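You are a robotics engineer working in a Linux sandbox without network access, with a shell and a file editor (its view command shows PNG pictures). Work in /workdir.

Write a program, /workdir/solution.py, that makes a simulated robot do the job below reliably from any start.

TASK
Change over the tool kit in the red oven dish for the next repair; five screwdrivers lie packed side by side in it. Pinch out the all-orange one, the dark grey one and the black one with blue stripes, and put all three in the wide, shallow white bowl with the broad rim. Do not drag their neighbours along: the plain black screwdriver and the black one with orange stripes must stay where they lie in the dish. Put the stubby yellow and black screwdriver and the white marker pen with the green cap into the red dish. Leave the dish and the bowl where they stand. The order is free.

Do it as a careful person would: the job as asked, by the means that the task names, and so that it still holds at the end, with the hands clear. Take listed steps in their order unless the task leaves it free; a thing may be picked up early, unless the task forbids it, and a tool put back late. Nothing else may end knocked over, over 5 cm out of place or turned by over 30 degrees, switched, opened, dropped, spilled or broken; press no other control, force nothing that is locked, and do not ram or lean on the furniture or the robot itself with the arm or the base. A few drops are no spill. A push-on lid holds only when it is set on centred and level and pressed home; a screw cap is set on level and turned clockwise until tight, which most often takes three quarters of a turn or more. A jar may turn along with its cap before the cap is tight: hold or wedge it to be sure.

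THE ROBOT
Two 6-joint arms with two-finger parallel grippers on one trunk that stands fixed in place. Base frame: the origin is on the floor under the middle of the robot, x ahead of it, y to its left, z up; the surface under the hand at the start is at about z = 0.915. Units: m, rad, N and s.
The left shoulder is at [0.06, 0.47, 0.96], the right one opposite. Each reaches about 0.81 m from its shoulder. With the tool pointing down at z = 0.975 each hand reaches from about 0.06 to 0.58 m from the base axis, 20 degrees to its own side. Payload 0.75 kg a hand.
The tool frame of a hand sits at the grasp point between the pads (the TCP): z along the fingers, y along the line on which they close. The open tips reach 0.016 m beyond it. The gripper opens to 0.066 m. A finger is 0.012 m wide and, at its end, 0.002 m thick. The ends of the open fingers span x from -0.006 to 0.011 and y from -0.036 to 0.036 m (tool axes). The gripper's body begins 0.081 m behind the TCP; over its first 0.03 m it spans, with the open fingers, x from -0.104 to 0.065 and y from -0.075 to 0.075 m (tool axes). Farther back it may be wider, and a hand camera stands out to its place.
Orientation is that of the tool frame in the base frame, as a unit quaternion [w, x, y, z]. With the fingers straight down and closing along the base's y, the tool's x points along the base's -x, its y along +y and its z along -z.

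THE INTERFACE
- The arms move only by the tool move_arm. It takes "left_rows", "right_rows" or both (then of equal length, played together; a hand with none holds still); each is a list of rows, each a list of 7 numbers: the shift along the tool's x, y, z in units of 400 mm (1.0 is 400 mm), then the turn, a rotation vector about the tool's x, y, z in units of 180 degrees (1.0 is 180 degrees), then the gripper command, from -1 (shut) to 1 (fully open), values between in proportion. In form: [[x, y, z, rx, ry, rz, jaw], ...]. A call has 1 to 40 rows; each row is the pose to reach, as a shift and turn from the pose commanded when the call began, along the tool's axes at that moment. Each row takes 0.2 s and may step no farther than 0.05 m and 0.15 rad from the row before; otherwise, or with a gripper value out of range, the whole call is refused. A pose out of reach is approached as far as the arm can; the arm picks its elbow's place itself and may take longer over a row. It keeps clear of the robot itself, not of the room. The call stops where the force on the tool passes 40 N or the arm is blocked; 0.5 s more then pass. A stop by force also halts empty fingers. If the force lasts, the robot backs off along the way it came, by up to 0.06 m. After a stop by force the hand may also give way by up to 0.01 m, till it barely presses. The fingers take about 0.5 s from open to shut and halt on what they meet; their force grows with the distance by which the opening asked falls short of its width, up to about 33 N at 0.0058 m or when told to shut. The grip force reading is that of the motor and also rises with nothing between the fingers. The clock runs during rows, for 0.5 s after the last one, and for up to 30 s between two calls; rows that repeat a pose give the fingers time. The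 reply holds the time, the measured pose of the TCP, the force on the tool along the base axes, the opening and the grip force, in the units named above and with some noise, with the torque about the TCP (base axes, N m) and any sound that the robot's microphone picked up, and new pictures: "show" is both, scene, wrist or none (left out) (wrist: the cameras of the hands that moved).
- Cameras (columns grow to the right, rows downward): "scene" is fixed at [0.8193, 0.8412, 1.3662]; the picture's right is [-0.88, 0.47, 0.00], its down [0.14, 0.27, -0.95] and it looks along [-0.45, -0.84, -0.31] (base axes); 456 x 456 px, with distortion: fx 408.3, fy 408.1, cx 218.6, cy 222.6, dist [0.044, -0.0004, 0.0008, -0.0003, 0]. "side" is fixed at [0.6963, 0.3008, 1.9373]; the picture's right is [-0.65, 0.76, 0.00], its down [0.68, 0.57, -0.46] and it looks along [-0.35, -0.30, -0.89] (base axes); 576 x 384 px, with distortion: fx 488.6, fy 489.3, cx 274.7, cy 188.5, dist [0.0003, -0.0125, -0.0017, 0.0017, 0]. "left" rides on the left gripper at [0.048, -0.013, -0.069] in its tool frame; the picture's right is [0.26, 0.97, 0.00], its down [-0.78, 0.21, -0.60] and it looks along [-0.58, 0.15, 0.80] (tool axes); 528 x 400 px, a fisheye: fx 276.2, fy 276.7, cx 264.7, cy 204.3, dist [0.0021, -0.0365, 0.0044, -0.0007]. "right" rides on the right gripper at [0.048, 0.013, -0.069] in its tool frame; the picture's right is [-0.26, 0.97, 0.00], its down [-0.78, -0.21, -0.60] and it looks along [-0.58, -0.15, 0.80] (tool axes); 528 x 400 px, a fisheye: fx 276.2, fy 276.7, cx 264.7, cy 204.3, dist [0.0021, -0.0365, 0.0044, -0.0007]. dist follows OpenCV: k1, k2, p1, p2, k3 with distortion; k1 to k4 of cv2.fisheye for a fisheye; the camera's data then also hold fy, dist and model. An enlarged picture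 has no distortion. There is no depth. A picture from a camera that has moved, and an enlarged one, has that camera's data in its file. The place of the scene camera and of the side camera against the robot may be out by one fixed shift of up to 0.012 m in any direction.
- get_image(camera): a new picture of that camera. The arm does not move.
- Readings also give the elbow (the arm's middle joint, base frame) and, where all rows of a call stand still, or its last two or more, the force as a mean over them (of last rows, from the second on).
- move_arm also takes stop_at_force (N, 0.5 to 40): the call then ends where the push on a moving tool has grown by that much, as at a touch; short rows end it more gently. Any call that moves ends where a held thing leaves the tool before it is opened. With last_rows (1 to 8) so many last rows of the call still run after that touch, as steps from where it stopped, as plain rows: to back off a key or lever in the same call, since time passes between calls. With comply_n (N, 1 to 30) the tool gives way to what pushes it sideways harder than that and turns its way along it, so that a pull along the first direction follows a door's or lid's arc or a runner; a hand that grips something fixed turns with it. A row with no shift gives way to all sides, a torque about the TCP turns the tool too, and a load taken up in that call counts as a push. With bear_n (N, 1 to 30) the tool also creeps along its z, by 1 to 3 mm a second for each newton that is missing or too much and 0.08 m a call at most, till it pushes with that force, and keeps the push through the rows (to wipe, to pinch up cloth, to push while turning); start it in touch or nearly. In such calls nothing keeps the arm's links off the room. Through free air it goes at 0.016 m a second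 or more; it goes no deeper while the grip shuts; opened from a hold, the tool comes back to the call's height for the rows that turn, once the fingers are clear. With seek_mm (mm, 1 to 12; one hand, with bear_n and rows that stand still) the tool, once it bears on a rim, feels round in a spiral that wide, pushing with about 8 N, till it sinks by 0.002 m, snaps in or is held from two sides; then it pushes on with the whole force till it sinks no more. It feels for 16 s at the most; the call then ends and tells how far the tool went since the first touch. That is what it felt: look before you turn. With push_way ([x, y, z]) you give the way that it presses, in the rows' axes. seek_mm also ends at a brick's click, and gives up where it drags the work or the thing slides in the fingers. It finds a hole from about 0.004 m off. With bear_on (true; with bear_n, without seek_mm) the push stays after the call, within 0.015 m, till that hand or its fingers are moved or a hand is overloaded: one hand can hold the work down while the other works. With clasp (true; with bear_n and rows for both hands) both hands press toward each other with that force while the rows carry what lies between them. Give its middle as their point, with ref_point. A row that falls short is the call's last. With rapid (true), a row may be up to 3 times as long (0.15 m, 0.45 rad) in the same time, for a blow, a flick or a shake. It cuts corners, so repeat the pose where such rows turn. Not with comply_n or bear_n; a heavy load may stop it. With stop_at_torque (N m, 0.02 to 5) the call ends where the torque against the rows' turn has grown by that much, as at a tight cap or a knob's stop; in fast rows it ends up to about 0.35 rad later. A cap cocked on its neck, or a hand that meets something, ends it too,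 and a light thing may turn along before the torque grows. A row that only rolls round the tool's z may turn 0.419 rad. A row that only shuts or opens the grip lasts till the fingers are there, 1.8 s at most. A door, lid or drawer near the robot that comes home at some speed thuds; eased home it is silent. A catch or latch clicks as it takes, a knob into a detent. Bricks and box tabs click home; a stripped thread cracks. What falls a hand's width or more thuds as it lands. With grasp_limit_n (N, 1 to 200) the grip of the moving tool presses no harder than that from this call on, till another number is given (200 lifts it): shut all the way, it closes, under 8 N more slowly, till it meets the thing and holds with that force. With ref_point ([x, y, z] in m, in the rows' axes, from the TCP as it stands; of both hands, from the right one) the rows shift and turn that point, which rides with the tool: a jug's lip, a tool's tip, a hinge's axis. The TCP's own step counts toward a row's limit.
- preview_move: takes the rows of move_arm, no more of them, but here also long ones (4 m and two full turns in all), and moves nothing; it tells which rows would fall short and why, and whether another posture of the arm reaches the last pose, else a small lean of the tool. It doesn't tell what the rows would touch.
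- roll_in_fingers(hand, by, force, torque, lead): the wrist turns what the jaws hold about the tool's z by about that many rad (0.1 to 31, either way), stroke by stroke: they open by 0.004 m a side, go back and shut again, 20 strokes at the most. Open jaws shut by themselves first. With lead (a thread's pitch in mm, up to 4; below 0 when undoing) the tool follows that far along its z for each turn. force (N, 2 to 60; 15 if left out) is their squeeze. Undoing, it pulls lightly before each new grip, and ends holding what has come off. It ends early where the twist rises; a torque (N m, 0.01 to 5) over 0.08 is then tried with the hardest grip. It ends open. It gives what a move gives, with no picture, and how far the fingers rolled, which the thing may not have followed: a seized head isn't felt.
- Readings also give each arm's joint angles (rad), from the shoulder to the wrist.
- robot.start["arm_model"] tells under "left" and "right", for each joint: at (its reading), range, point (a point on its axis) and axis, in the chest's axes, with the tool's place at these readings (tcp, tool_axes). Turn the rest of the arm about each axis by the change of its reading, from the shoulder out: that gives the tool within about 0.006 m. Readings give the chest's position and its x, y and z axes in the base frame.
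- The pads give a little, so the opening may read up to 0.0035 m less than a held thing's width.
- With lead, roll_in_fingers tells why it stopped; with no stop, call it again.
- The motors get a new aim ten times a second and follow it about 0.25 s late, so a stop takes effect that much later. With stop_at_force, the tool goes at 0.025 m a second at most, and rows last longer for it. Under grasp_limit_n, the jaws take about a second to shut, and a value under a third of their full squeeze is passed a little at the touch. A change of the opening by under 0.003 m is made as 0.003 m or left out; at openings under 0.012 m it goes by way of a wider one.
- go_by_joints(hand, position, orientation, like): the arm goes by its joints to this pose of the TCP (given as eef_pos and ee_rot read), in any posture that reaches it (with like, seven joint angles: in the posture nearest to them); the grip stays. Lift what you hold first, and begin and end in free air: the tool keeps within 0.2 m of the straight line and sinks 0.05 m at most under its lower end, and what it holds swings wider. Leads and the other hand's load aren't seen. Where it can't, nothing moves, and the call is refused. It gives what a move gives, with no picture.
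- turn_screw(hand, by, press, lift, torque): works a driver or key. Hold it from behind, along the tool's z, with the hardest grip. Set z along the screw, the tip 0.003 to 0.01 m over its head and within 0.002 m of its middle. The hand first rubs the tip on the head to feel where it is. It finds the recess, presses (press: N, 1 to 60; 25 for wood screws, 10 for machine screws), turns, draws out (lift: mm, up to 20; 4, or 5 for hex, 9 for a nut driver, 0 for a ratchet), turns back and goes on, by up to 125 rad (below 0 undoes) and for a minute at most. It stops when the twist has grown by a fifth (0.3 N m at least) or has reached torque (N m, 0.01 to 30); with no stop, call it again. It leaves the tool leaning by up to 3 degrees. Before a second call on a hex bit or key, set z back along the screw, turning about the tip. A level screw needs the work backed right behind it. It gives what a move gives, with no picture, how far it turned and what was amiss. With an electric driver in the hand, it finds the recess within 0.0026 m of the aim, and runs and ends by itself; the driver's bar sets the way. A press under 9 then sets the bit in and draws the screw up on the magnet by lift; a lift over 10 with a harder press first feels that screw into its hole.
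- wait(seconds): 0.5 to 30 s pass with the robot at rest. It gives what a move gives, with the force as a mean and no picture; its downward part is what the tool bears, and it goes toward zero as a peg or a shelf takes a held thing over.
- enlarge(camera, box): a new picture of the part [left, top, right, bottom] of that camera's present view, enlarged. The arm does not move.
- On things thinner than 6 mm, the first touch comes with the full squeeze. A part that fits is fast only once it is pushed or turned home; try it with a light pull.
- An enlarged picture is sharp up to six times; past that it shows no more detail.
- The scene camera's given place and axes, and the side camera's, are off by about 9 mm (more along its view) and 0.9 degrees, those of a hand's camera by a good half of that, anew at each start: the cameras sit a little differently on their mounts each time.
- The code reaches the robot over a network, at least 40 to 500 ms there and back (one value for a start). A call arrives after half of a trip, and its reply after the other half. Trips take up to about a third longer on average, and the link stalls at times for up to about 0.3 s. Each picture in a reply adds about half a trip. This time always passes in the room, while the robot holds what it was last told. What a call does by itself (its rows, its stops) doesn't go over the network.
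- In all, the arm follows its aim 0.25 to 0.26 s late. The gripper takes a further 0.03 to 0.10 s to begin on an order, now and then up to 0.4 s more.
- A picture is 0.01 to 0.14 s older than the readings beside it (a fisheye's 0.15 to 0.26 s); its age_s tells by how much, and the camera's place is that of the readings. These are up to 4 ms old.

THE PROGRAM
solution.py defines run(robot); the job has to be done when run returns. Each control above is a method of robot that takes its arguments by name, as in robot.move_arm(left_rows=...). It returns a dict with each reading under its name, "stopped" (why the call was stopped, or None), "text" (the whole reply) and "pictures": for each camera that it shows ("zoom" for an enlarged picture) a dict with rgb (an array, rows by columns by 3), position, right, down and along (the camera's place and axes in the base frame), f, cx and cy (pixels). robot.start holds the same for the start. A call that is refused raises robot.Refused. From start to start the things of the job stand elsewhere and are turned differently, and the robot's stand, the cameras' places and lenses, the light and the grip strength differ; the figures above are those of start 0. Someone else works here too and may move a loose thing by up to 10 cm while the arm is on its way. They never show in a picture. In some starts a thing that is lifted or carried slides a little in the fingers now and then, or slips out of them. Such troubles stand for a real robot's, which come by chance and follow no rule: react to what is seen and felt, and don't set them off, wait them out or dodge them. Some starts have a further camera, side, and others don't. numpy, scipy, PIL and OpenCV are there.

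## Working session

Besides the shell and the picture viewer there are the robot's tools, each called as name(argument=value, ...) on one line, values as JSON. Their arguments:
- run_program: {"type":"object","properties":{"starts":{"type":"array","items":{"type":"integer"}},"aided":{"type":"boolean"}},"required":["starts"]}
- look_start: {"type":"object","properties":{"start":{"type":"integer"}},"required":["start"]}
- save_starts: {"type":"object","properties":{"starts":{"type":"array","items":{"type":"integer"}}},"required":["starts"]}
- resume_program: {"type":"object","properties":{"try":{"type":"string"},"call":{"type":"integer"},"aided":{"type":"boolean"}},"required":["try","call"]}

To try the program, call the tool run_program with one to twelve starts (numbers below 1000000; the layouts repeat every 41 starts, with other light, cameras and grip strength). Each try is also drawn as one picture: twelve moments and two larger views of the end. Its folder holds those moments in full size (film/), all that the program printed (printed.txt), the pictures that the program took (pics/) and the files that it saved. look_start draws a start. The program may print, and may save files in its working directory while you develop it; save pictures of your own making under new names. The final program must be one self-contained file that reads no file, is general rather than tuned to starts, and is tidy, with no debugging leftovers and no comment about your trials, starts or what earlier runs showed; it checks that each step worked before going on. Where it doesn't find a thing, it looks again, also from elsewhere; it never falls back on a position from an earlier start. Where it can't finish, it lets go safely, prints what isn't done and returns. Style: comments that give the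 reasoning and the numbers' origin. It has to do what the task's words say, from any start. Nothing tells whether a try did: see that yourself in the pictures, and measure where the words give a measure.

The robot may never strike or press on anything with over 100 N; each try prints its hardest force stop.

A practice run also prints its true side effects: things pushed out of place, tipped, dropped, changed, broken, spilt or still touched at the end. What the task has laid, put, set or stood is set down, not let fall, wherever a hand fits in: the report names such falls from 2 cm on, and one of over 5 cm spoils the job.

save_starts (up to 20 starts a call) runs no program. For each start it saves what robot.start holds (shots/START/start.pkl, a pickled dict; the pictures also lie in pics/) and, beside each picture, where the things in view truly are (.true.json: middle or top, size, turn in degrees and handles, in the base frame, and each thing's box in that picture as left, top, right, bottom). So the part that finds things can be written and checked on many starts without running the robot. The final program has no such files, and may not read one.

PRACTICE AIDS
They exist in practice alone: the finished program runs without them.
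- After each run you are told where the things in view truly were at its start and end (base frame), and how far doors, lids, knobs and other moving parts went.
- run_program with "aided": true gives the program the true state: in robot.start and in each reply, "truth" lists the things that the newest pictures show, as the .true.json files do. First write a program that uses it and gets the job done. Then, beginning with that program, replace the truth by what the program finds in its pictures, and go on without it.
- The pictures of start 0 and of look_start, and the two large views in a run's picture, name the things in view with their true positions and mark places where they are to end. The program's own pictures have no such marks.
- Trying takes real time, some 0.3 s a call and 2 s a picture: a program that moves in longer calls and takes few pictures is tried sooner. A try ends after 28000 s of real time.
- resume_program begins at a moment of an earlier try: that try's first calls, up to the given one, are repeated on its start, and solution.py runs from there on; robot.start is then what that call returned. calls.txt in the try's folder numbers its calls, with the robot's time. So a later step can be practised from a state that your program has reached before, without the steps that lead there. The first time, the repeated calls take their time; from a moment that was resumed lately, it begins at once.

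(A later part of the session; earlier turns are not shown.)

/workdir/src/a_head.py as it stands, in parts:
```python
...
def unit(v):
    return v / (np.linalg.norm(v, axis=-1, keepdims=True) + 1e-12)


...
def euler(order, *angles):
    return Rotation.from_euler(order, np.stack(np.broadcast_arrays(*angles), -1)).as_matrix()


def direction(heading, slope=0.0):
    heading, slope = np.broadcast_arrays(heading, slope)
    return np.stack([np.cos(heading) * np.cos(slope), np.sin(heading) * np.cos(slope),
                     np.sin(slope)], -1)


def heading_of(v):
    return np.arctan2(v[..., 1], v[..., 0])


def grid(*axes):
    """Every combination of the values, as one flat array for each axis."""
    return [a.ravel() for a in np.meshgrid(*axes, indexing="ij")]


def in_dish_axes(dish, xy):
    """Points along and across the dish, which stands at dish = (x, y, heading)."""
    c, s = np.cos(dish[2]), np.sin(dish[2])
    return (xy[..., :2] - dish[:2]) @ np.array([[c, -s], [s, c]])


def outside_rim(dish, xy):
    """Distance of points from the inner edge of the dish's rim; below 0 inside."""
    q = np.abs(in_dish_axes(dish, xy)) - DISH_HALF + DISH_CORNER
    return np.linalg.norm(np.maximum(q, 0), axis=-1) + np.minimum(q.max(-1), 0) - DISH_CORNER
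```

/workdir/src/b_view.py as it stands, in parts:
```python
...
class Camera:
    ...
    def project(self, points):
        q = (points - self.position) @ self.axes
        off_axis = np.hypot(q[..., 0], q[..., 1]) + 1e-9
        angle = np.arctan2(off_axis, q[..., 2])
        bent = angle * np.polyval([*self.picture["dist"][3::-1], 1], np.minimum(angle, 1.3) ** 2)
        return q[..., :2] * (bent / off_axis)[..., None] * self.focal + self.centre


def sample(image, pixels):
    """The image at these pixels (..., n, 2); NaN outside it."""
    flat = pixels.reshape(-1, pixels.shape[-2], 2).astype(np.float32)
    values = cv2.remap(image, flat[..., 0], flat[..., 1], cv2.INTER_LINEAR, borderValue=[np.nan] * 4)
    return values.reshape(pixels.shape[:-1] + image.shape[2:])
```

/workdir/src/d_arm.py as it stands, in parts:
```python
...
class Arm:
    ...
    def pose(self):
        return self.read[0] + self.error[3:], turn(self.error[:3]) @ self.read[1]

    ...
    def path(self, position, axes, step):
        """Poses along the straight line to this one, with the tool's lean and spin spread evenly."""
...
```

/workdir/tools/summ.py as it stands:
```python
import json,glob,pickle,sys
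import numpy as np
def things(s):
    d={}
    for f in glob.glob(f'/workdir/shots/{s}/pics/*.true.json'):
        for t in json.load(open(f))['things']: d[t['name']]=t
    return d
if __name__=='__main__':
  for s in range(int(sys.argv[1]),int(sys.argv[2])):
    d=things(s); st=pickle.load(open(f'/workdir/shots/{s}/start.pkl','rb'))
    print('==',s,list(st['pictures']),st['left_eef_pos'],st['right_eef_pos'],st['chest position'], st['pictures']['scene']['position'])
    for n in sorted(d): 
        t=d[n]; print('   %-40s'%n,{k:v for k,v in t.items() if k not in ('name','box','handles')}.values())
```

```bash
cd /workdir; cat >> src/b_view.py <<'E'
def find_edges(image, pixels, normals, reach, contrast):
    """Search along each normal for where the image falls.  Returns the places and which are real."""
    steps = np.arange(-reach - 1, reach + 1.01, 0.5)
    profile = sample(image, pixels[:, None] + steps[:, None] * normals[:, None])
    fall = np.nan_to_num(profile[:, :-4] - profile[:, 4:]) / contrast
    steps = steps[2:-2]
    inner = fall[:, 1:-1]
    peak = (inner >= fall[:, :-2]) & (inner > fall[:, 2:]) & (inner > 1)
    # Of several edges the stronger one wins, and of two good ones the nearer.
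    worth = np.log(np.maximum(inner, 1)) - 0.8 * np.abs(steps[1:-1]) / reach
    best = np.where(peak, worth, -9).argmax(1) + 1
    a, b, c = (fall[np.arange(len(best)), best + k] for k in (-1, 0, 1))
    offset = steps[best] + 0.25 * (a - c) / np.minimum(a - 2 * b + c, -1e-6)
    return pixels + np.clip(offset, -reach, reach)[:, None] * normals, peak.any(1)


def fit_outlines(outlines, start, prior, covariance, reaches):
    """Fit parameters so that outlines lie on their edges, held by a Gaussian prior.

    Each outline is (trace, image, contrast).  trace(x) gives two arrays of pixels: the outline's
    points, and for each a point a little farther along it, with the inside on the right.
    Returns the parameters, their covariance and how many points of each outline lie on an edge.
    """
    x, held = start.copy(), np.linalg.inv(covariance)
    for reach in reaches:
        found = []
        for trace, image, contrast in outlines:
            pixels, ahead = trace(x)
            normals = unit(ahead - pixels) @ np.array([[0.0, -1.0], [1.0, 0.0]])
            found.append((*find_edges(image, pixels, normals, reach, contrast), normals))
        edges, real, normals = (np.concatenate(part) for part in zip(*found))

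        def misses(x):
            return ((np.concatenate([o[0](x)[0] for o in outlines]) - edges) * normals).sum(1)

        miss = misses(x)
        slopes = np.stack([misses(x + 1e-5 * e) - miss for e in np.eye(len(x))], 1) / 1e-5
        for _ in range(4):
            # Neighbouring points err together, so each counts as if it were 1.5 px unsure.
            weight = real / (1 + (3 * miss / reach) ** 2) ** 2 / max(1.5, reach / 2) ** 2
            information = held + slopes.T @ (weight[:, None] * slopes)
            step = np.linalg.solve(information, held @ (prior - x) - slopes.T @ (weight * miss))
            x, miss = x + step, miss + slopes @ step
    on_edge = np.split(real & (np.abs(miss) < 1.2), np.cumsum([len(f[1]) for f in found])[:-1])
    return x, np.linalg.inv(information), [int(hits.sum()) for hits in on_edge]


# One finger's hull in the tool's axes, y counted outward from the opening: four corners of the
# tip, four at the knuckle.  Fitted to the outlines of the fingers in the hand cameras' pictures.
FINGER = np.array([[0.0086, 0, 0.016], [0.0086, 0.0018, 0.016],
                   [-0.0013, 0, 0.016], [-0.0013, 0.0018, 0.016],
                   [0.019, 0.0049, -0.035], [0.019, 0.0229, -0.035],
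                   [-0.019, 0.0049, -0.035], [-0.012, 0.0229, -0.035]])


def fingers(points, opening):
    """Points of one finger, placed on both."""
    one = points + [0, opening / 2, 0]
    return np.stack([one, one * [1, -1, 1]])


def finger_outline(camera, opening):
    """Points on the fingers' straight edges as this camera (in the tool's axes) sees them."""
    points, ahead = [], []
    for corners in fingers(FINGER, opening):
        q = (corners - camera.position) @ camera.axes
        hull = cv2.convexHull((1000 * q[:, :2] / q[:, 2:]).astype(np.float32), returnPoints=False)
        for a, b in zip(hull[:, 0], np.roll(hull[:, 0], -1)):
            if min(a, b) < 4:
                count = int(np.linalg.norm(corners[b] - corners[a]) / 0.0012) + 1
                share = (np.arange(count)[:, None] + 0.5) / count
                points.append(corners[a] + share * (corners[b] - corners[a]))
                ahead.append(points[-1] + 0.001 * unit(corners[b] - corners[a]))
    return np.concatenate(points), np.concatenate(ahead)


def dish_rim(dish):
    """Points round the inner edge of the dish's rim, clockwise from above."""
    straight = DISH_HALF - DISH_CORNER
    arc = np.linspace(0, np.pi / 2, 11)
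    quarter = np.concatenate([
        np.c_[np.full(14, DISH_HALF[0]), np.linspace(0.003, straight[1], 14, endpoint=False)],
        straight + DISH_CORNER * direction(arc)[:, :2],
        np.c_[np.linspace(0.003, straight[0], 22, endpoint=False)[::-1], np.full(22, DISH_HALF[1])]])
    half = np.concatenate([quarter, (quarter * [-1, 1])[::-1]])
    ring = np.concatenate([half, -half])[::-1]
    c, s = np.cos(dish[2]), np.sin(dish[2])
    return np.c_[dish[:2] + ring @ np.array([[c, s], [-s, c]]), np.full(len(ring), DISH_RIM)]


def bowl_rim(bowl):
    """Points round the outer edge of the bowl, clockwise from above."""
    return np.r_[bowl, BOWL_RIM] + BOWL_RADIUS * direction(-np.arange(120) * np.pi / 60)


def ring_trace(camera, ring):
    pixels = camera.project(ring)
    return pixels, pixels + np.roll(pixels, -1, 0) - np.roll(pixels, 1, 0)


E
cat > src/e_plan.py <<'E'
# ----------------------------------------------------------------------------------------------
# Planning: where the hand fits, and where a thing comes to rest
# ----------------------------------------------------------------------------------------------

class Relief:
    """The height of all that is known to stand on the top, in a square round some place."""
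    CELL = 0.001
    HALF = 0.27
    MARGINS = (0, 2, 4, 7, 11)      # mm

    def __init__(self, centre, dish, bowl, things):
        self.corner = centre[:2] - self.HALF
        line = np.arange(0, 2 * self.HALF, self.CELL)
        xy = self.corner + np.stack(np.meshgrid(line, line, indexing="ij"), -1)
        # The dish's wall leans out by 12 mm and is 4 mm thick; a handle juts 29 mm from each end.
        out = outside_rim(dish, xy)
        along, across = np.moveaxis(np.abs(in_dish_axes(dish, xy)), -1, 0)
        handle = (along < DISH_HALF[0] + 0.029) & (across < 0.068)
        wall = np.interp(out, [-0.018, -0.011, 0], [DISH_FLOOR, DISH_FLOOR + 0.007, DISH_RIM])
        height = np.where((out < 0.004) | handle, wall, TOP)
        radius = np.linalg.norm(xy - bowl, axis=-1)
        height = np.maximum(height, np.interp(radius, *BOWL_PROFILE, right=TOP))
        for kind, lie in things.items():
            flat = lie.axis[:2]
            station = (xy - lie.butt[:2]) @ flat / max(flat @ flat, 0.05)
            aside = np.linalg.norm(xy - lie.at(station)[..., :2], axis=-1)
            rise = kind.radius(station) ** 2 - aside ** 2
            crest = lie.butt[2] + station * lie.axis[2] + np.sqrt(np.abs(rise))
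            covered = (rise > 0) & (station > 0) & (station < kind.length)
            height = np.where(covered, np.maximum(height, crest), height)
        self.height = height.astype(np.float32)
        self.grown = []
        for margin in self.MARGINS:
            disc = cv2.getStructuringElement(cv2.MORPH_ELLIPSE, (2 * margin + 1,) * 2)
            self.grown.append(np.maximum(self.height + margin * 0.001,
                                         cv2.dilate(self.height, disc)))

    def cells(self, points):
        index = np.clip(np.rint((points[..., :2] - self.corner) / self.CELL).astype(int),
                        0, len(self.height) - 1)
        return index[..., 0], index[..., 1]

    def room(self, points):
        """How many of the margins each point keeps; 0 if it is inside something."""
        cells = self.cells(points)
        return sum(points[..., 2] > grown[cells] for grown in self.grown)

    def floor_under(self, kind, middle, heading, spare=0.0):
        """Stations counted from the centre of mass, and the lowest that the axis can be at each."""
        station = np.linspace(0, kind.length, 36)
        radius = kind.radius(station)[:, None]
        angle = np.radians([-80, -55, -28, 0, 28, 55, 80])
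        ahead = station - kind.balance
        points = (middle[:, None, None] + ahead[:, None, None] * direction(heading)[:, None, None]
                  + ((radius + spare) * np.sin(angle))[..., None]
                  * direction(heading + np.pi / 2)[:, None, None])
        return ahead, (self.height[self.cells(points)] + radius * np.cos(angle)).max(-1)


def level_at(ahead, floor, slope):
    """Height of the centre of mass at which a thing, lowered at this slope, first touches."""
    return (floor - np.multiply.outer(np.tan(slope), ahead)).max(-1)


# Corners of the hand behind the fingers (tool axes), after the robot's description: the rail, the
# camera on the near side and the bracket on the far side.
HAND = np.array(
    [(x, y, -0.081) for x in (-0.03, 0.03) for y in np.linspace(-0.075, 0.075, 9)]
    + [(x, y, z) for x, z in ((0.048, -0.069), (0.065, -0.081), (0.072, -0.1))
       for y in (-0.028, -0.01, 0.01, 0.028)]
    + [(x, y, z) for x, z in ((-0.06, -0.081), (-0.085, -0.085), (-0.104, -0.1))
       for y in (-0.024, 0, 0.024)])
KNUCKLE = np.array([(x, y, z) for x in (-0.018, 0, 0.02)
                    for y, z in ((0.029, -0.044), (0.031, -0.055), (0.005, -0.05))])
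FINGER_SKIN = np.concatenate([FINGER[:4] + share * (FINGER[4:] - FINGER[:4])
                              for share in (0, 0.12, 0.25, 0.4, 0.6, 0.8, 1)])
FINGER_SKIN = np.concatenate([FINGER_SKIN, (FINGER_SKIN[1::4] + FINGER_SKIN[3::4]) / 2])


def crowding(relief, position, axes, opening):
    """Cost of how near the hand comes to other things in each pose.

    The fingertips are placed to about 2 mm; farther back the hand's unknown lean adds to that.
    """
    cost = 0
    for points, prices in ((fingers(FINGER_SKIN, opening), (30, 6, 1, 0, 0, 0)),
                           (fingers(KNUCKLE, opening), (90, 25, 8, 2, 0, 0)),
                           (HAND, (90, 40, 15, 5, 1, 0))):
        placed = position[:, None] + points.reshape(-1, 3) @ axes.swapaxes(1, 2)
        price = np.array(prices)[relief.room(placed)]
        cost = cost + price.max(1) + price.mean(1)
    return cost


def strain_cost(arm, position, axes):
    strain = arm.strain(position, axes)
    return np.where(strain < 1, 4 * strain ** 3, np.inf)


def thing_axes(heading, slope, roll):
    """Axes whose x is the thing's axis and whose z is up, rolled about the thing."""
    return euler("ZYX", heading, -slope, roll)


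@dataclass
class Hold:
    """A thing in the fingers: its axes (see thing_axes) and its butt, in the tool's axes."""
    axes: np.ndarray
    butt: np.ndarray
    opening: float      # at which the fingers are clear of it

    def tool_pose(self, butt, axes):
        tool = axes @ self.axes.T
        return butt - tool @ self.butt, tool

    def lie(self, position, axes):
        return Lie(position + axes @ self.butt, axes @ self.axes[:, 0])


def make_hold(kind, station, pitch, flipped, spare):
    """The fingers lean toward the butt by pitch; the camera is over the tip unless flipped."""
    tool = euler("YZ", pitch, np.pi * (not flipped)) @ DOWNWARD
    # The axis is pinched 10 mm above the fingertips, or as deep as leaves them 4 mm over the floor.
    depth = min(0.010, (max(kind.radii) - 0.004 - 0.005 * abs(np.sin(pitch))) / np.cos(pitch))
    pinch = np.array([0.0037, 0, 0.016 - depth])
    width = 2 * kind.radius(station + np.array([-0.009, 0, 0.009])).max()
    return Hold(tool.T, pinch - station * tool.T[:, 0], width + 2 * spare)


@dataclass
class Spots:
    """Ways to set a thing down: where its butt is and its axes at the release, with a cost."""
    butt: np.ndarray
    axes: np.ndarray
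    cost: np.ndarray


def spots_from(relief, kind, middle, heading, cost, spare, keep=260):
    """Let the thing settle at each place, and list releases at and near that resting pose."""
    ahead, floor = relief.floor_under(kind, middle, heading)
    slopes = np.radians(np.arange(-24, 25, 2))
    levels = np.stack([level_at(ahead, floor, slope) for slope in slopes], 1)
    slope, level = slopes[levels.argmin(1)], levels.min(1)
    wide = relief.floor_under(kind, middle, heading, spare)[1]
    cost = cost + 300 * (level - TOP) + 200 * (level_at(ahead, wide, slope) - level)
    best = np.argsort(cost)[:keep]
    i, tip, lift, roll = grid(best, np.radians([-12, -6, 0, 6]), [0, 0.007],
                              np.radians(np.arange(-40, 41, 10)))
    release = level_at(ahead, floor[i], slope[i] + tip) + lift
    axes = thing_axes(heading[i], slope[i] + tip, roll)
    butt = np.c_[middle[i, :2], release] - kind.balance * axes[:, :, 0]
    sink = release - level[i]
    return Spots(butt, axes, cost[i] + 250 * sink + 15000 * sink ** 2 + 3 * roll ** 2)


def bowl_spots(relief, kind, bowl, aside):
    """The handle goes into the well, with as little as may be of the shaft over the rim."""
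    heading, back, side = grid(np.radians(np.arange(0, 360, 10)), np.arange(0.02, 0.085, 0.01),
                               [-0.03, -0.015, 0, 0.015, 0.03])
    middle = (np.r_[bowl, 0] + (kind.balance - back)[:, None] * direction(heading)
              + side[:, None] * direction(heading + np.pi / 2))
    cost = 150 * np.maximum(kind.length / 2 - back, 0) + 100 * np.abs(np.abs(side) - aside)
    return spots_from(relief, kind, middle, heading, cost, 0.002, keep=700)


def dish_spots(relief, kind, dish):
    """Flat on the dish's floor, clear of what lies there."""
    heading, along, across = grid(dish[2] + np.radians(np.arange(0, 360, 15)),
                                  np.arange(-0.11, 0.111, 0.02), np.arange(-0.075, 0.076, 0.0125))
    middle = (np.r_[dish[:2], 0] + along[:, None] * direction(dish[2])
              + across[:, None] * direction(dish[2] + np.pi / 2))
    return spots_from(relief, kind, middle, heading, np.zeros(len(heading)), 0.014, keep=400)


def best_release(arm, relief, hold, spots):
    """The cheapest of the spots for this hold: (cost, position, axes) of the tool."""
    position, axes = hold.tool_pose(spots.butt, spots.axes)
    near = np.flatnonzero(np.linalg.norm(position - arm.hand * axes[:, :, 2] - arm.shoulder, axis=1)
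                          < arm.upper + arm.fore + 0.01)
    if not len(near):
        return np.inf, None, None
    cost = spots.cost[near] + strain_cost(arm, position[near], axes[near])
    order = np.argsort(cost)[:1500]
    near = near[order]
    cost = cost[order] + crowding(relief, position[near], axes[near], hold.opening)
    return cost.min(), position[near[cost.argmin()]], axes[near[cost.argmin()]]


def grasps(arm, relief, kind, lie):
    """For each way to hold the thing, the best pose to take it in: (cost, hold, position, axes)."""
    roll, = grid(np.radians(np.arange(-36, 37, 6)))
    axes = thing_axes(heading_of(lie.axis), np.arcsin(lie.axis[2]), roll)
    for station, price in kind.grips:
        for pitch, flipped in zip(*grid(np.radians(np.arange(-42, 43, 6)), [False, True])):
            options = []
            for spare, tight in ((0.010, 0), (0.006, 1), (0.003, 3), (0.001, 6)):
                hold = make_hold(kind, station, pitch, flipped, spare)
                position, tool = hold.tool_pose(lie.butt, axes)
                cost = price + tight + 8 * roll ** 2 + 3 * pitch ** 2 + strain_cost(arm, position, tool)
                if np.isfinite(cost.min()):
                    cost = cost + crowding(relief, position, tool, hold.opening)
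                    options.append((cost.min(), hold, position[cost.argmin()], tool[cost.argmin()]))
            if options:
                yield min(options, key=lambda option: option[0])


E
cat > /tmp/p.py <<'E'
import sys,time,pickle; sys.path.insert(0,'tools')
exec(''.join(open(f'src/{f}.py').read() for f in ['a_head','b_view','d_arm','e_plan']))
exec(open('tools/truth.py').read())
from summ import things
class R: pass
for s in map(int,sys.argv[1:]):
    r=R(); r.start=pickle.load(open(f'shots/{s}/start.pkl','rb')); arms=[Arm(r,h) for h in ('left','right')]
    dish,bowl,L=from_truth(things(s).values()); out=[]
    for kind in (BLUE,GREY,ORANGE,STUBBY,PEN):
        t0=time.time(); lie=L.pop(kind); rel=Relief(lie.at(kind.balance),dish,bowl,L)
        tob=kind in (BLUE,GREY,ORANGE); goal=Relief(bowl if tob else dish,dish,bowl,L)
        sp=bowl_spots(goal,kind,bowl,0 if kind is BLUE else 0.03) if tob else dish_spots(goal,kind,dish)
        G=sorted([(g,a) for a in arms for g in grasps(a,rel,kind,lie)],key=lambda g:g[0][0]); best=(np.inf,)
        for g,a in G:
            if g[0]+sp.cost.min()>best[0]: break
            c,p,ax=best_release(a,goal,g[1],sp)
            if c+g[0]<best[0]: best=(c+g[0],g,a,c,p,ax)
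        if len(best)==1: print(s,kind.name,'NONE'); continue
        _,g,a,c,p,ax=best; h=g[1]; e=h.lie(p,ax); L[kind]=e; ref=np.r_[bowl if tob else dish[:2],0]
        print('%d %-6s %s grasp %.1f st %.3f ax %s op %.3f lean %d | rel %.1f lean %d head %d slope %d com %s mid %.3f t %.1f'%(s,SHORT[kind],a.side[0],g[0],-(h.butt@h.axes[:,0]),h.axes[:,0].round(2),h.opening,np.degrees(np.arccos(-g[3][2,2])),c,np.degrees(np.arccos(-ax[2,2])),np.degrees(heading_of(e.axis)),np.degrees(np.arcsin(e.axis[2])),(e.at(kind.balance)-ref).round(3),np.linalg.norm((e.at(kind.length/2)-ref)[:2]),time.time()-t0))
E
cat > tools/truth.py <<'E'
TRUE={'black and blue cross-head screwdriver':BLUE,'black and orange flat screwdriver':STRIPED,'grey cross-head screwdriver':GREY,'orange flat screwdriver':ORANGE,'plain black flat screwdriver':BLACK,'stubby screwdriver':STUBBY,'marker pen':PEN}
SHORT={BLUE:'blue',STRIPED:'strip',GREY:'grey',ORANGE:'orange',BLACK:'black',STUBBY:'stubby',PEN:'pen'}
def from_truth(ts):
    dish=bowl=None; L={}
    for t in ts:
        if t['name']=='oven dish': dish=np.r_[t['centre'][:2],np.radians(t['yaw'])]
        if t['name']=='pasta bowl': bowl=np.array(t['centre'][:2])
        if t['name'] in TRUE:
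            k=TRUE[t['name']]; a=direction(np.radians(t['yaw'])); L[k]=Lie(np.array(t['centre'])-a*k.length/2,a)
    return dish,bowl,L
E
python3 /tmp/p.py 0 2 26 30 32 37 23
```

```text
0 blue   r grasp 12.6 st 0.081 ax [-0.98  0.   -0.21] op 0.029 lean 13 | rel 21.3 lean 40 head -80 slope 2 com [-0.015  0.     0.958] mid 0.034 t 0.7
0 grey   r grasp 7.1 st 0.069 ax [ 0.99 -0.   -0.1 ] op 0.027 lean 6 | rel 22.0 lean 39 head -59 slope 5 com [-0.036  0.002  0.978] mid 0.030 t 0.8
0 orange r grasp 7.1 st 0.068 ax [-0.99  0.    0.1 ] op 0.026 lean 6 | rel 26.5 lean 46 head 90 slope 30 com [-0.03  -0.028  1.001] mid 0.032 t 0.9
0 stubby r grasp 0.1 st 0.025 ax [-0.99  0.   -0.1 ] op 0.052 lean 6 | rel 6.4 lean 12 head 90 slope -5 com [-0.013 -0.03   0.936] mid 0.023 t 0.6
0 pen    l grasp 0.5 st 0.070 ax [ 0.91 -0.   -0.41] op 0.037 lean 23 | rel 7.5 lean 21 head 74 slope 2 com [-0.013  0.07   0.932] mid 0.069 t 1.1
2 blue   r grasp 12.3 st 0.073 ax [ 0.99 -0.   -0.1 ] op 0.029 lean 8 | rel 18.4 lean 39 head -59 slope 5 com [ 0.004 -0.006  0.951] mid 0.040 t 0.7
2 grey   r grasp 7.1 st 0.068 ax [ 0.99 -0.    0.1 ] op 0.027 lean 6 | rel 16.8 lean 30 head 109 slope -1 com [-0.022 -0.029  0.965] mid 0.030 t 0.8
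2 orange r grasp 8.3 st 0.072 ax [-0.81  0.   -0.59] op 0.026 lean 36 | rel 19.5 lean 40 head -110 slope 0 com [-0.019  0.036  0.979] mid 0.032 t 1.2
2 stubby r grasp 0.1 st 0.023 ax [-0.98  0.    0.21] op 0.052 lean 12 | rel 6.4 lean 6 head 90 slope -5 com [-0.013 -0.01   0.936] mid 0.013 t 0.6
2 pen    l grasp 2.3 st 0.067 ax [ 0.98 -0.   -0.21] op 0.029 lean 13 | rel 8.6 lean 12 head 60 slope 0 com [-0.013  0.07   0.93 ] mid 0.069 t 1.1
26 blue   l grasp 12.7 st 0.081 ax [-0.98  0.   -0.21] op 0.029 lean 13 | rel 24.3 lean 40 head -140 slope 3 com [-0.025  0.018  0.957] mid 0.050 t 0.6
26 grey   l grasp 7.2 st 0.077 ax [-0.98  0.   -0.21] op 0.027 lean 12 | rel 29.9 lean 46 head -149 slope -12 com [0.002 0.036 0.996] mid 0.030 t 0.7
26 orange l grasp 8.0 st 0.064 ax [-0.87  0.    0.5 ] op 0.026 lean 30 | rel 27.5 lean 60 head 9 slope 30 com [-0.033  0.025  1.006] mid 0.032 t 0.9
26 stubby r grasp 9.9 st 0.028 ax [-0.74  0.   -0.67] op 0.044 lean 43 | rel 6.6 lean 42 head -89 slope 0 com [-0.013  0.03   0.937] mid 0.022 t 0.5
26 pen    l grasp 0.0 st 0.066 ax [ 0.99 -0.   -0.1 ] op 0.037 lean 6 | rel 6.9 lean 6 head 45 slope 0 com [-0.025 -0.07   0.93 ] mid 0.077 t 0.7
30 blue   l grasp 12.7 st 0.081 ax [-0.98  0.   -0.21] op 0.029 lean 13 | rel 21.7 lean 39 head 70 slope 6 com [-0.012  0.012  0.953] mid 0.043 t 0.7
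30 grey   l grasp 7.1 st 0.068 ax [ 0.99 -0.    0.1 ] op 0.027 lean 6 | rel 19.8 lean 41 head 39 slope 5 com [-0.034  0.01   0.973] mid 0.030 t 0.6
30 orange l grasp 7.4 st 0.059 ax [ 0.95 -0.    0.31] op 0.026 lean 18 | rel 24.5 lean 44 head 0 slope 22 com [-0.028  0.03   0.994] mid 0.032 t 0.9
30 stubby r grasp 0.1 st 0.016 ax [ 0.98 -0.    0.21] op 0.052 lean 12 | rel 6.4 lean 6 head 105 slope -5 com [-0.025 -0.09   0.936] mid 0.084 t 0.5
30 pen    l grasp 0.0 st 0.070 ax [-0.99  0.    0.1 ] op 0.037 lean 6 | rel 4.5 lean 6 head -105 slope 0 com [-0.013  0.05   0.93 ] mid 0.054 t 0.7
32 blue   r grasp 12.5 st 0.081 ax [-0.98  0.   -0.21] op 0.029 lean 13 | rel 26.2 lean 40 head 140 slope 4 com [-0.025 -0.018  0.957] mid 0.050 t 0.6
32 grey   r grasp 12.8 st 0.078 ax [-0.91  0.   -0.41] op 0.027 lean 23 | rel 23.7 lean 49 head -110 slope -6 com [-0.022  0.029  0.981] mid 0.030 t 0.7
32 orange r grasp 7.7 st 0.058 ax [ 0.91 -0.    0.41] op 0.026 lean 24 | rel 24.1 lean 54 head 49 slope 30 com [-0.041 -0.002  0.995] mid 0.032 t 0.9
32 stubby r grasp 1.9 st 0.021 ax [-0.87  0.    0.5 ] op 0.052 lean 30 | rel 6.4 lean 24 head 29 slope -6 com [-0.025 -0.07   0.936] mid 0.066 t 0.6
32 pen    l grasp 0.5 st 0.066 ax [-0.91  0.    0.41] op 0.037 lean 23 | rel 4.5 lean 23 head -75 slope 0 com [-0.013  0.05   0.93 ] mid 0.054 t 0.7
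37 blue   r grasp 13.4 st 0.081 ax [-0.98  0.   -0.21] op 0.029 lean 13 | rel 25.2 lean 42 head -80 slope -1 com [-0.032  0.008  0.967] mid 0.036 t 0.5
37 grey   r grasp 7.3 st 0.069 ax [ 1. -0.  0.] op 0.027 lean 0 | rel 28.2 lean 44 head 90 slope 22 com [-0.03  -0.02   0.996] mid 0.030 t 0.5
37 orange r grasp 7.3 st 0.067 ax [-0.98  0.    0.21] op 0.026 lean 12 | rel 36.4 lean 49 head 89 slope 18 com [-0.03  -0.028  1.028] mid 0.032 t 0.7
37 stubby r grasp 44.0 st 0.022 ax [ 0.74 -0.   -0.67] op 0.044 lean 53 | rel 6.4 lean 48 head -90 slope -6 com [-0.013  0.03   0.936] mid 0.023 t 0.5
37 pen    l grasp 0.9 st 0.071 ax [ 0.87 -0.   -0.5 ] op 0.037 lean 29 | rel 19.2 lean 49 head 74 slope -1 com [ 0.    -0.01   0.957] mid 0.012 t 0.9
23 blue   r grasp 12.3 st 0.080 ax [-0.99  0.   -0.1 ] op 0.029 lean 8 | rel 18.7 lean 39 head 119 slope 5 com [-0.003  0.006  0.951] mid 0.040 t 0.7
23 grey   r grasp 7.0 st 0.069 ax [ 1. -0.  0.] op 0.027 lean 0 | rel 17.1 lean 40 head -50 slope -2 com [-0.036 -0.004  0.965] mid 0.030 t 0.7
23 orange r grasp 8.0 st 0.071 ax [-0.87  0.   -0.5 ] op 0.026 lean 30 | rel 20.2 lean 41 head 170 slope 0 com [ 0.022 -0.034  0.979] mid 0.032 t 1.0
23 stubby r grasp 0.3 st 0.019 ax [ 0.95 -0.   -0.31] op 0.052 lean 18 | rel 6.4 lean 24 head -90 slope -6 com [-0.025 -0.03   0.936] mid 0.048 t 0.6
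23 pen    r grasp 2.0 st 0.073 ax [ 0.81 -0.   -0.59] op 0.037 lean 36 | rel 8.3 lean 26 head 74 slope 9 com [ 0.013 -0.05   0.943] mid 0.054 t 1.5
```

```bash
cd /workdir && ls -la . src tools && cat src/a_head.py
```

```text
.:
total 48
drwxr-xr-x  9 agent agent 4096 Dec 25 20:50 .
drwxr-xr-x 22 root  root  4096 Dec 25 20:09 ..
drwxr-xr-x  2 agent agent 4096 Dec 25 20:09 pics
drwxr-xr-x  9 agent agent 4096 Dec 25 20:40 runs
drwxr-xr-x 52 agent agent 4096 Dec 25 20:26 shots
-rw-r--r--  1 agent agent 4409 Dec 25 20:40 solution.py
drwxr-xr-x  2 agent agent 4096 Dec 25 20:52 src
drwxr-xr-x  3 agent agent 4096 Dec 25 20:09 start0
drwxr-xr-x  2 agent agent 4096 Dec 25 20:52 tools
drwxr-xr-x  2 agent agent 4096 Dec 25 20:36 view

src:
total 44
drwxr-xr-x 2 agent agent  4096 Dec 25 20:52 .
drwxr-xr-x 9 agent agent  4096 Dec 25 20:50 ..
-rw-r--r-- 1 agent agent  4473 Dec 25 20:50 a_head.py
-rw-r--r-- 1 agent agent  6575 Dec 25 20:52 b_view.py
-rw-r--r-- 1 agent agent  6701 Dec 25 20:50 d_arm.py
-rw-r--r-- 1 agent agent 10434 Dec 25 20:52 e_plan.py

tools:
total 56
drwxr-xr-x 2 agent agent 4096 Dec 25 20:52 .
drwxr-xr-x 9 agent agent 4096 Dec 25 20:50 ..
-rw-r--r-- 1 agent agent 1969 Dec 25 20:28 base.py
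-rw-r--r-- 1 agent agent 2388 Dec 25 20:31 cam.py
-rw-r--r-- 1 agent agent 1585 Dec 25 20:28 e1.py
-rw-r--r-- 1 agent agent 2307 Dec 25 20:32 e2.py
-rw-r--r-- 1 agent agent 1329 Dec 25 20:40 e3.py
-rw-r--r-- 1 agent agent 4000 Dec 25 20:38 fing.py
-rw-r--r-- 1 agent agent 1111 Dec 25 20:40 kin.py
-rw-r--r-- 1 agent agent  611 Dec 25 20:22 mont.py
-rw-r--r-- 1 agent agent 2668 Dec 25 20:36 rim.py
-rw-r--r-- 1 agent agent  933 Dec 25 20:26 s2.py
-rw-r--r-- 1 agent agent  634 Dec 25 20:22 summ.py
-rw-r--r-- 1 agent agent  729 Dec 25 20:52 truth.py
"""Change over the tool kit in the red oven dish."""
from dataclasses import dataclass

import cv2
import numpy as np
from scipy.spatial.transform import Rotation

# ----------------------------------------------------------------------------------------------
# The things.  All sizes (m) are the things' own, measured on enlarged pictures of them.
# ----------------------------------------------------------------------------------------------

TOP = 0.915                         # the work top, as the robot's description gives it
DISH_HALF = np.array([0.1463, 0.1063])      # inner edge of the red rim: half length, half width
DISH_CORNER = 0.032                 # corner radius of that edge
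DISH_RIM = TOP + 0.060
DISH_FLOOR = TOP + 0.006
BOWL_RADIUS = 0.114
BOWL_RIM = TOP + 0.045
BOWL_PROFILE = ([0.049, 0.082, BOWL_RADIUS], [TOP + 0.008, TOP + 0.0405, BOWL_RIM])  # radius, z


@dataclass(frozen=True)
class Kind:
    """A round, long thing.  Stations run along its axis from the butt (0) to the tip."""
    name: str
    stations: tuple
    radii: tuple
    balance: float      # station of the centre of mass
    grips: tuple        # (station, cost) of the places where it can be pinched

    @property
    def length(self):
        return self.stations[-1]

    def radius(self, station):
        return np.interp(station, self.stations, self.radii)


def screwdriver(name, length, handle, radius, grips):
    # All handles have one outline: butt, ribbed grip, waist and collar; then comes the shaft.
    along = handle * np.array([0, 0.10, 0.55, 0.78, 0.90, 1.0])
    across = radius * np.array([0.65, 1, 1, 0.68, 0.85, 0.5])
    return Kind(name, (*along, handle + 1e-4, length), (*across, 0.0028, 0.0028),
                0.35 * handle + 0.16 * length, tuple((handle * at, cost) for at, cost in grips))


LONG_GRIPS = ((0.76, 0), (0.40, 4))
ORANGE = screwdriver("all-orange screwdriver", 0.140, 0.085, 0.014, LONG_GRIPS)
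GREY = screwdriver("dark grey screwdriver", 0.170, 0.095, 0.015, LONG_GRIPS)
BLUE = screwdriver("black screwdriver with blue stripes", 0.200, 0.100, 0.016, LONG_GRIPS)
BLACK = screwdriver("plain black screwdriver", 0.170, 0.095, 0.015, LONG_GRIPS)
STRIPED = screwdriver("black screwdriver with orange stripes", 0.195, 0.100, 0.014, LONG_GRIPS)
STUBBY = screwdriver("stubby yellow and black screwdriver", 0.090, 0.055, 0.016, ((0.38, 0),))
PEN = Kind("marker pen", (0, 0.0865, 0.0885, 0.135), (0.0085, 0.0085, 0.009, 0.009), 0.070,
           ((0.068, 0), (0.048, 2), (0.028, 5)))


@dataclass
class Lie:
    """How a thing lies: the middle of its butt end, and the unit vector from there to its tip."""
    butt: np.ndarray
    axis: np.ndarray

    def at(self, station):
        return self.butt + np.multiply.outer(station, self.axis)


# ----------------------------------------------------------------------------------------------
# Geometry
# ----------------------------------------------------------------------------------------------

UP = np.array([0.0, 0.0, 1.0])
DOWNWARD = np.diag([-1.0, 1.0, -1.0])       # the tool's axes with the fingers straight down


def unit(v):
    return v / (np.linalg.norm(v, axis=-1, keepdims=True) + 1e-12)


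def wrap(angle):
    return (angle + np.pi) % (2 * np.pi) - np.pi


def turn(rotvec):
    return Rotation.from_rotvec(rotvec).as_matrix()


def rotvec(matrix):
    return Rotation.from_matrix(matrix).as_rotvec()


def euler(order, *angles):
    return Rotation.from_euler(order, np.stack(np.broadcast_arrays(*angles), -1)).as_matrix()


def direction(heading, slope=0.0):
    heading, slope = np.broadcast_arrays(heading, slope)
    return np.stack([np.cos(heading) * np.cos(slope), np.sin(heading) * np.cos(slope),
                     np.sin(slope)], -1)


def heading_of(v):
    return np.arctan2(v[..., 1], v[..., 0])


def grid(*axes):
    """Every combination of the values, as one flat array for each axis."""
    return [a.ravel() for a in np.meshgrid(*axes, indexing="ij")]


def in_dish_axes(dish, xy):
    """Points along and across the dish, which stands at dish = (x, y, heading)."""
    c, s = np.cos(dish[2]), np.sin(dish[2])
    return (xy[..., :2] - dish[:2]) @ np.array([[c, -s], [s, c]])


def outside_rim(dish, xy):
    """Distance of points from the inner edge of the dish's rim; below 0 inside."""
    q = np.abs(in_dish_axes(dish, xy)) - DISH_HALF + DISH_CORNER
    return np.linalg.norm(np.maximum(q, 0), axis=-1) + np.minimum(q.max(-1), 0) - DISH_CORNER
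```

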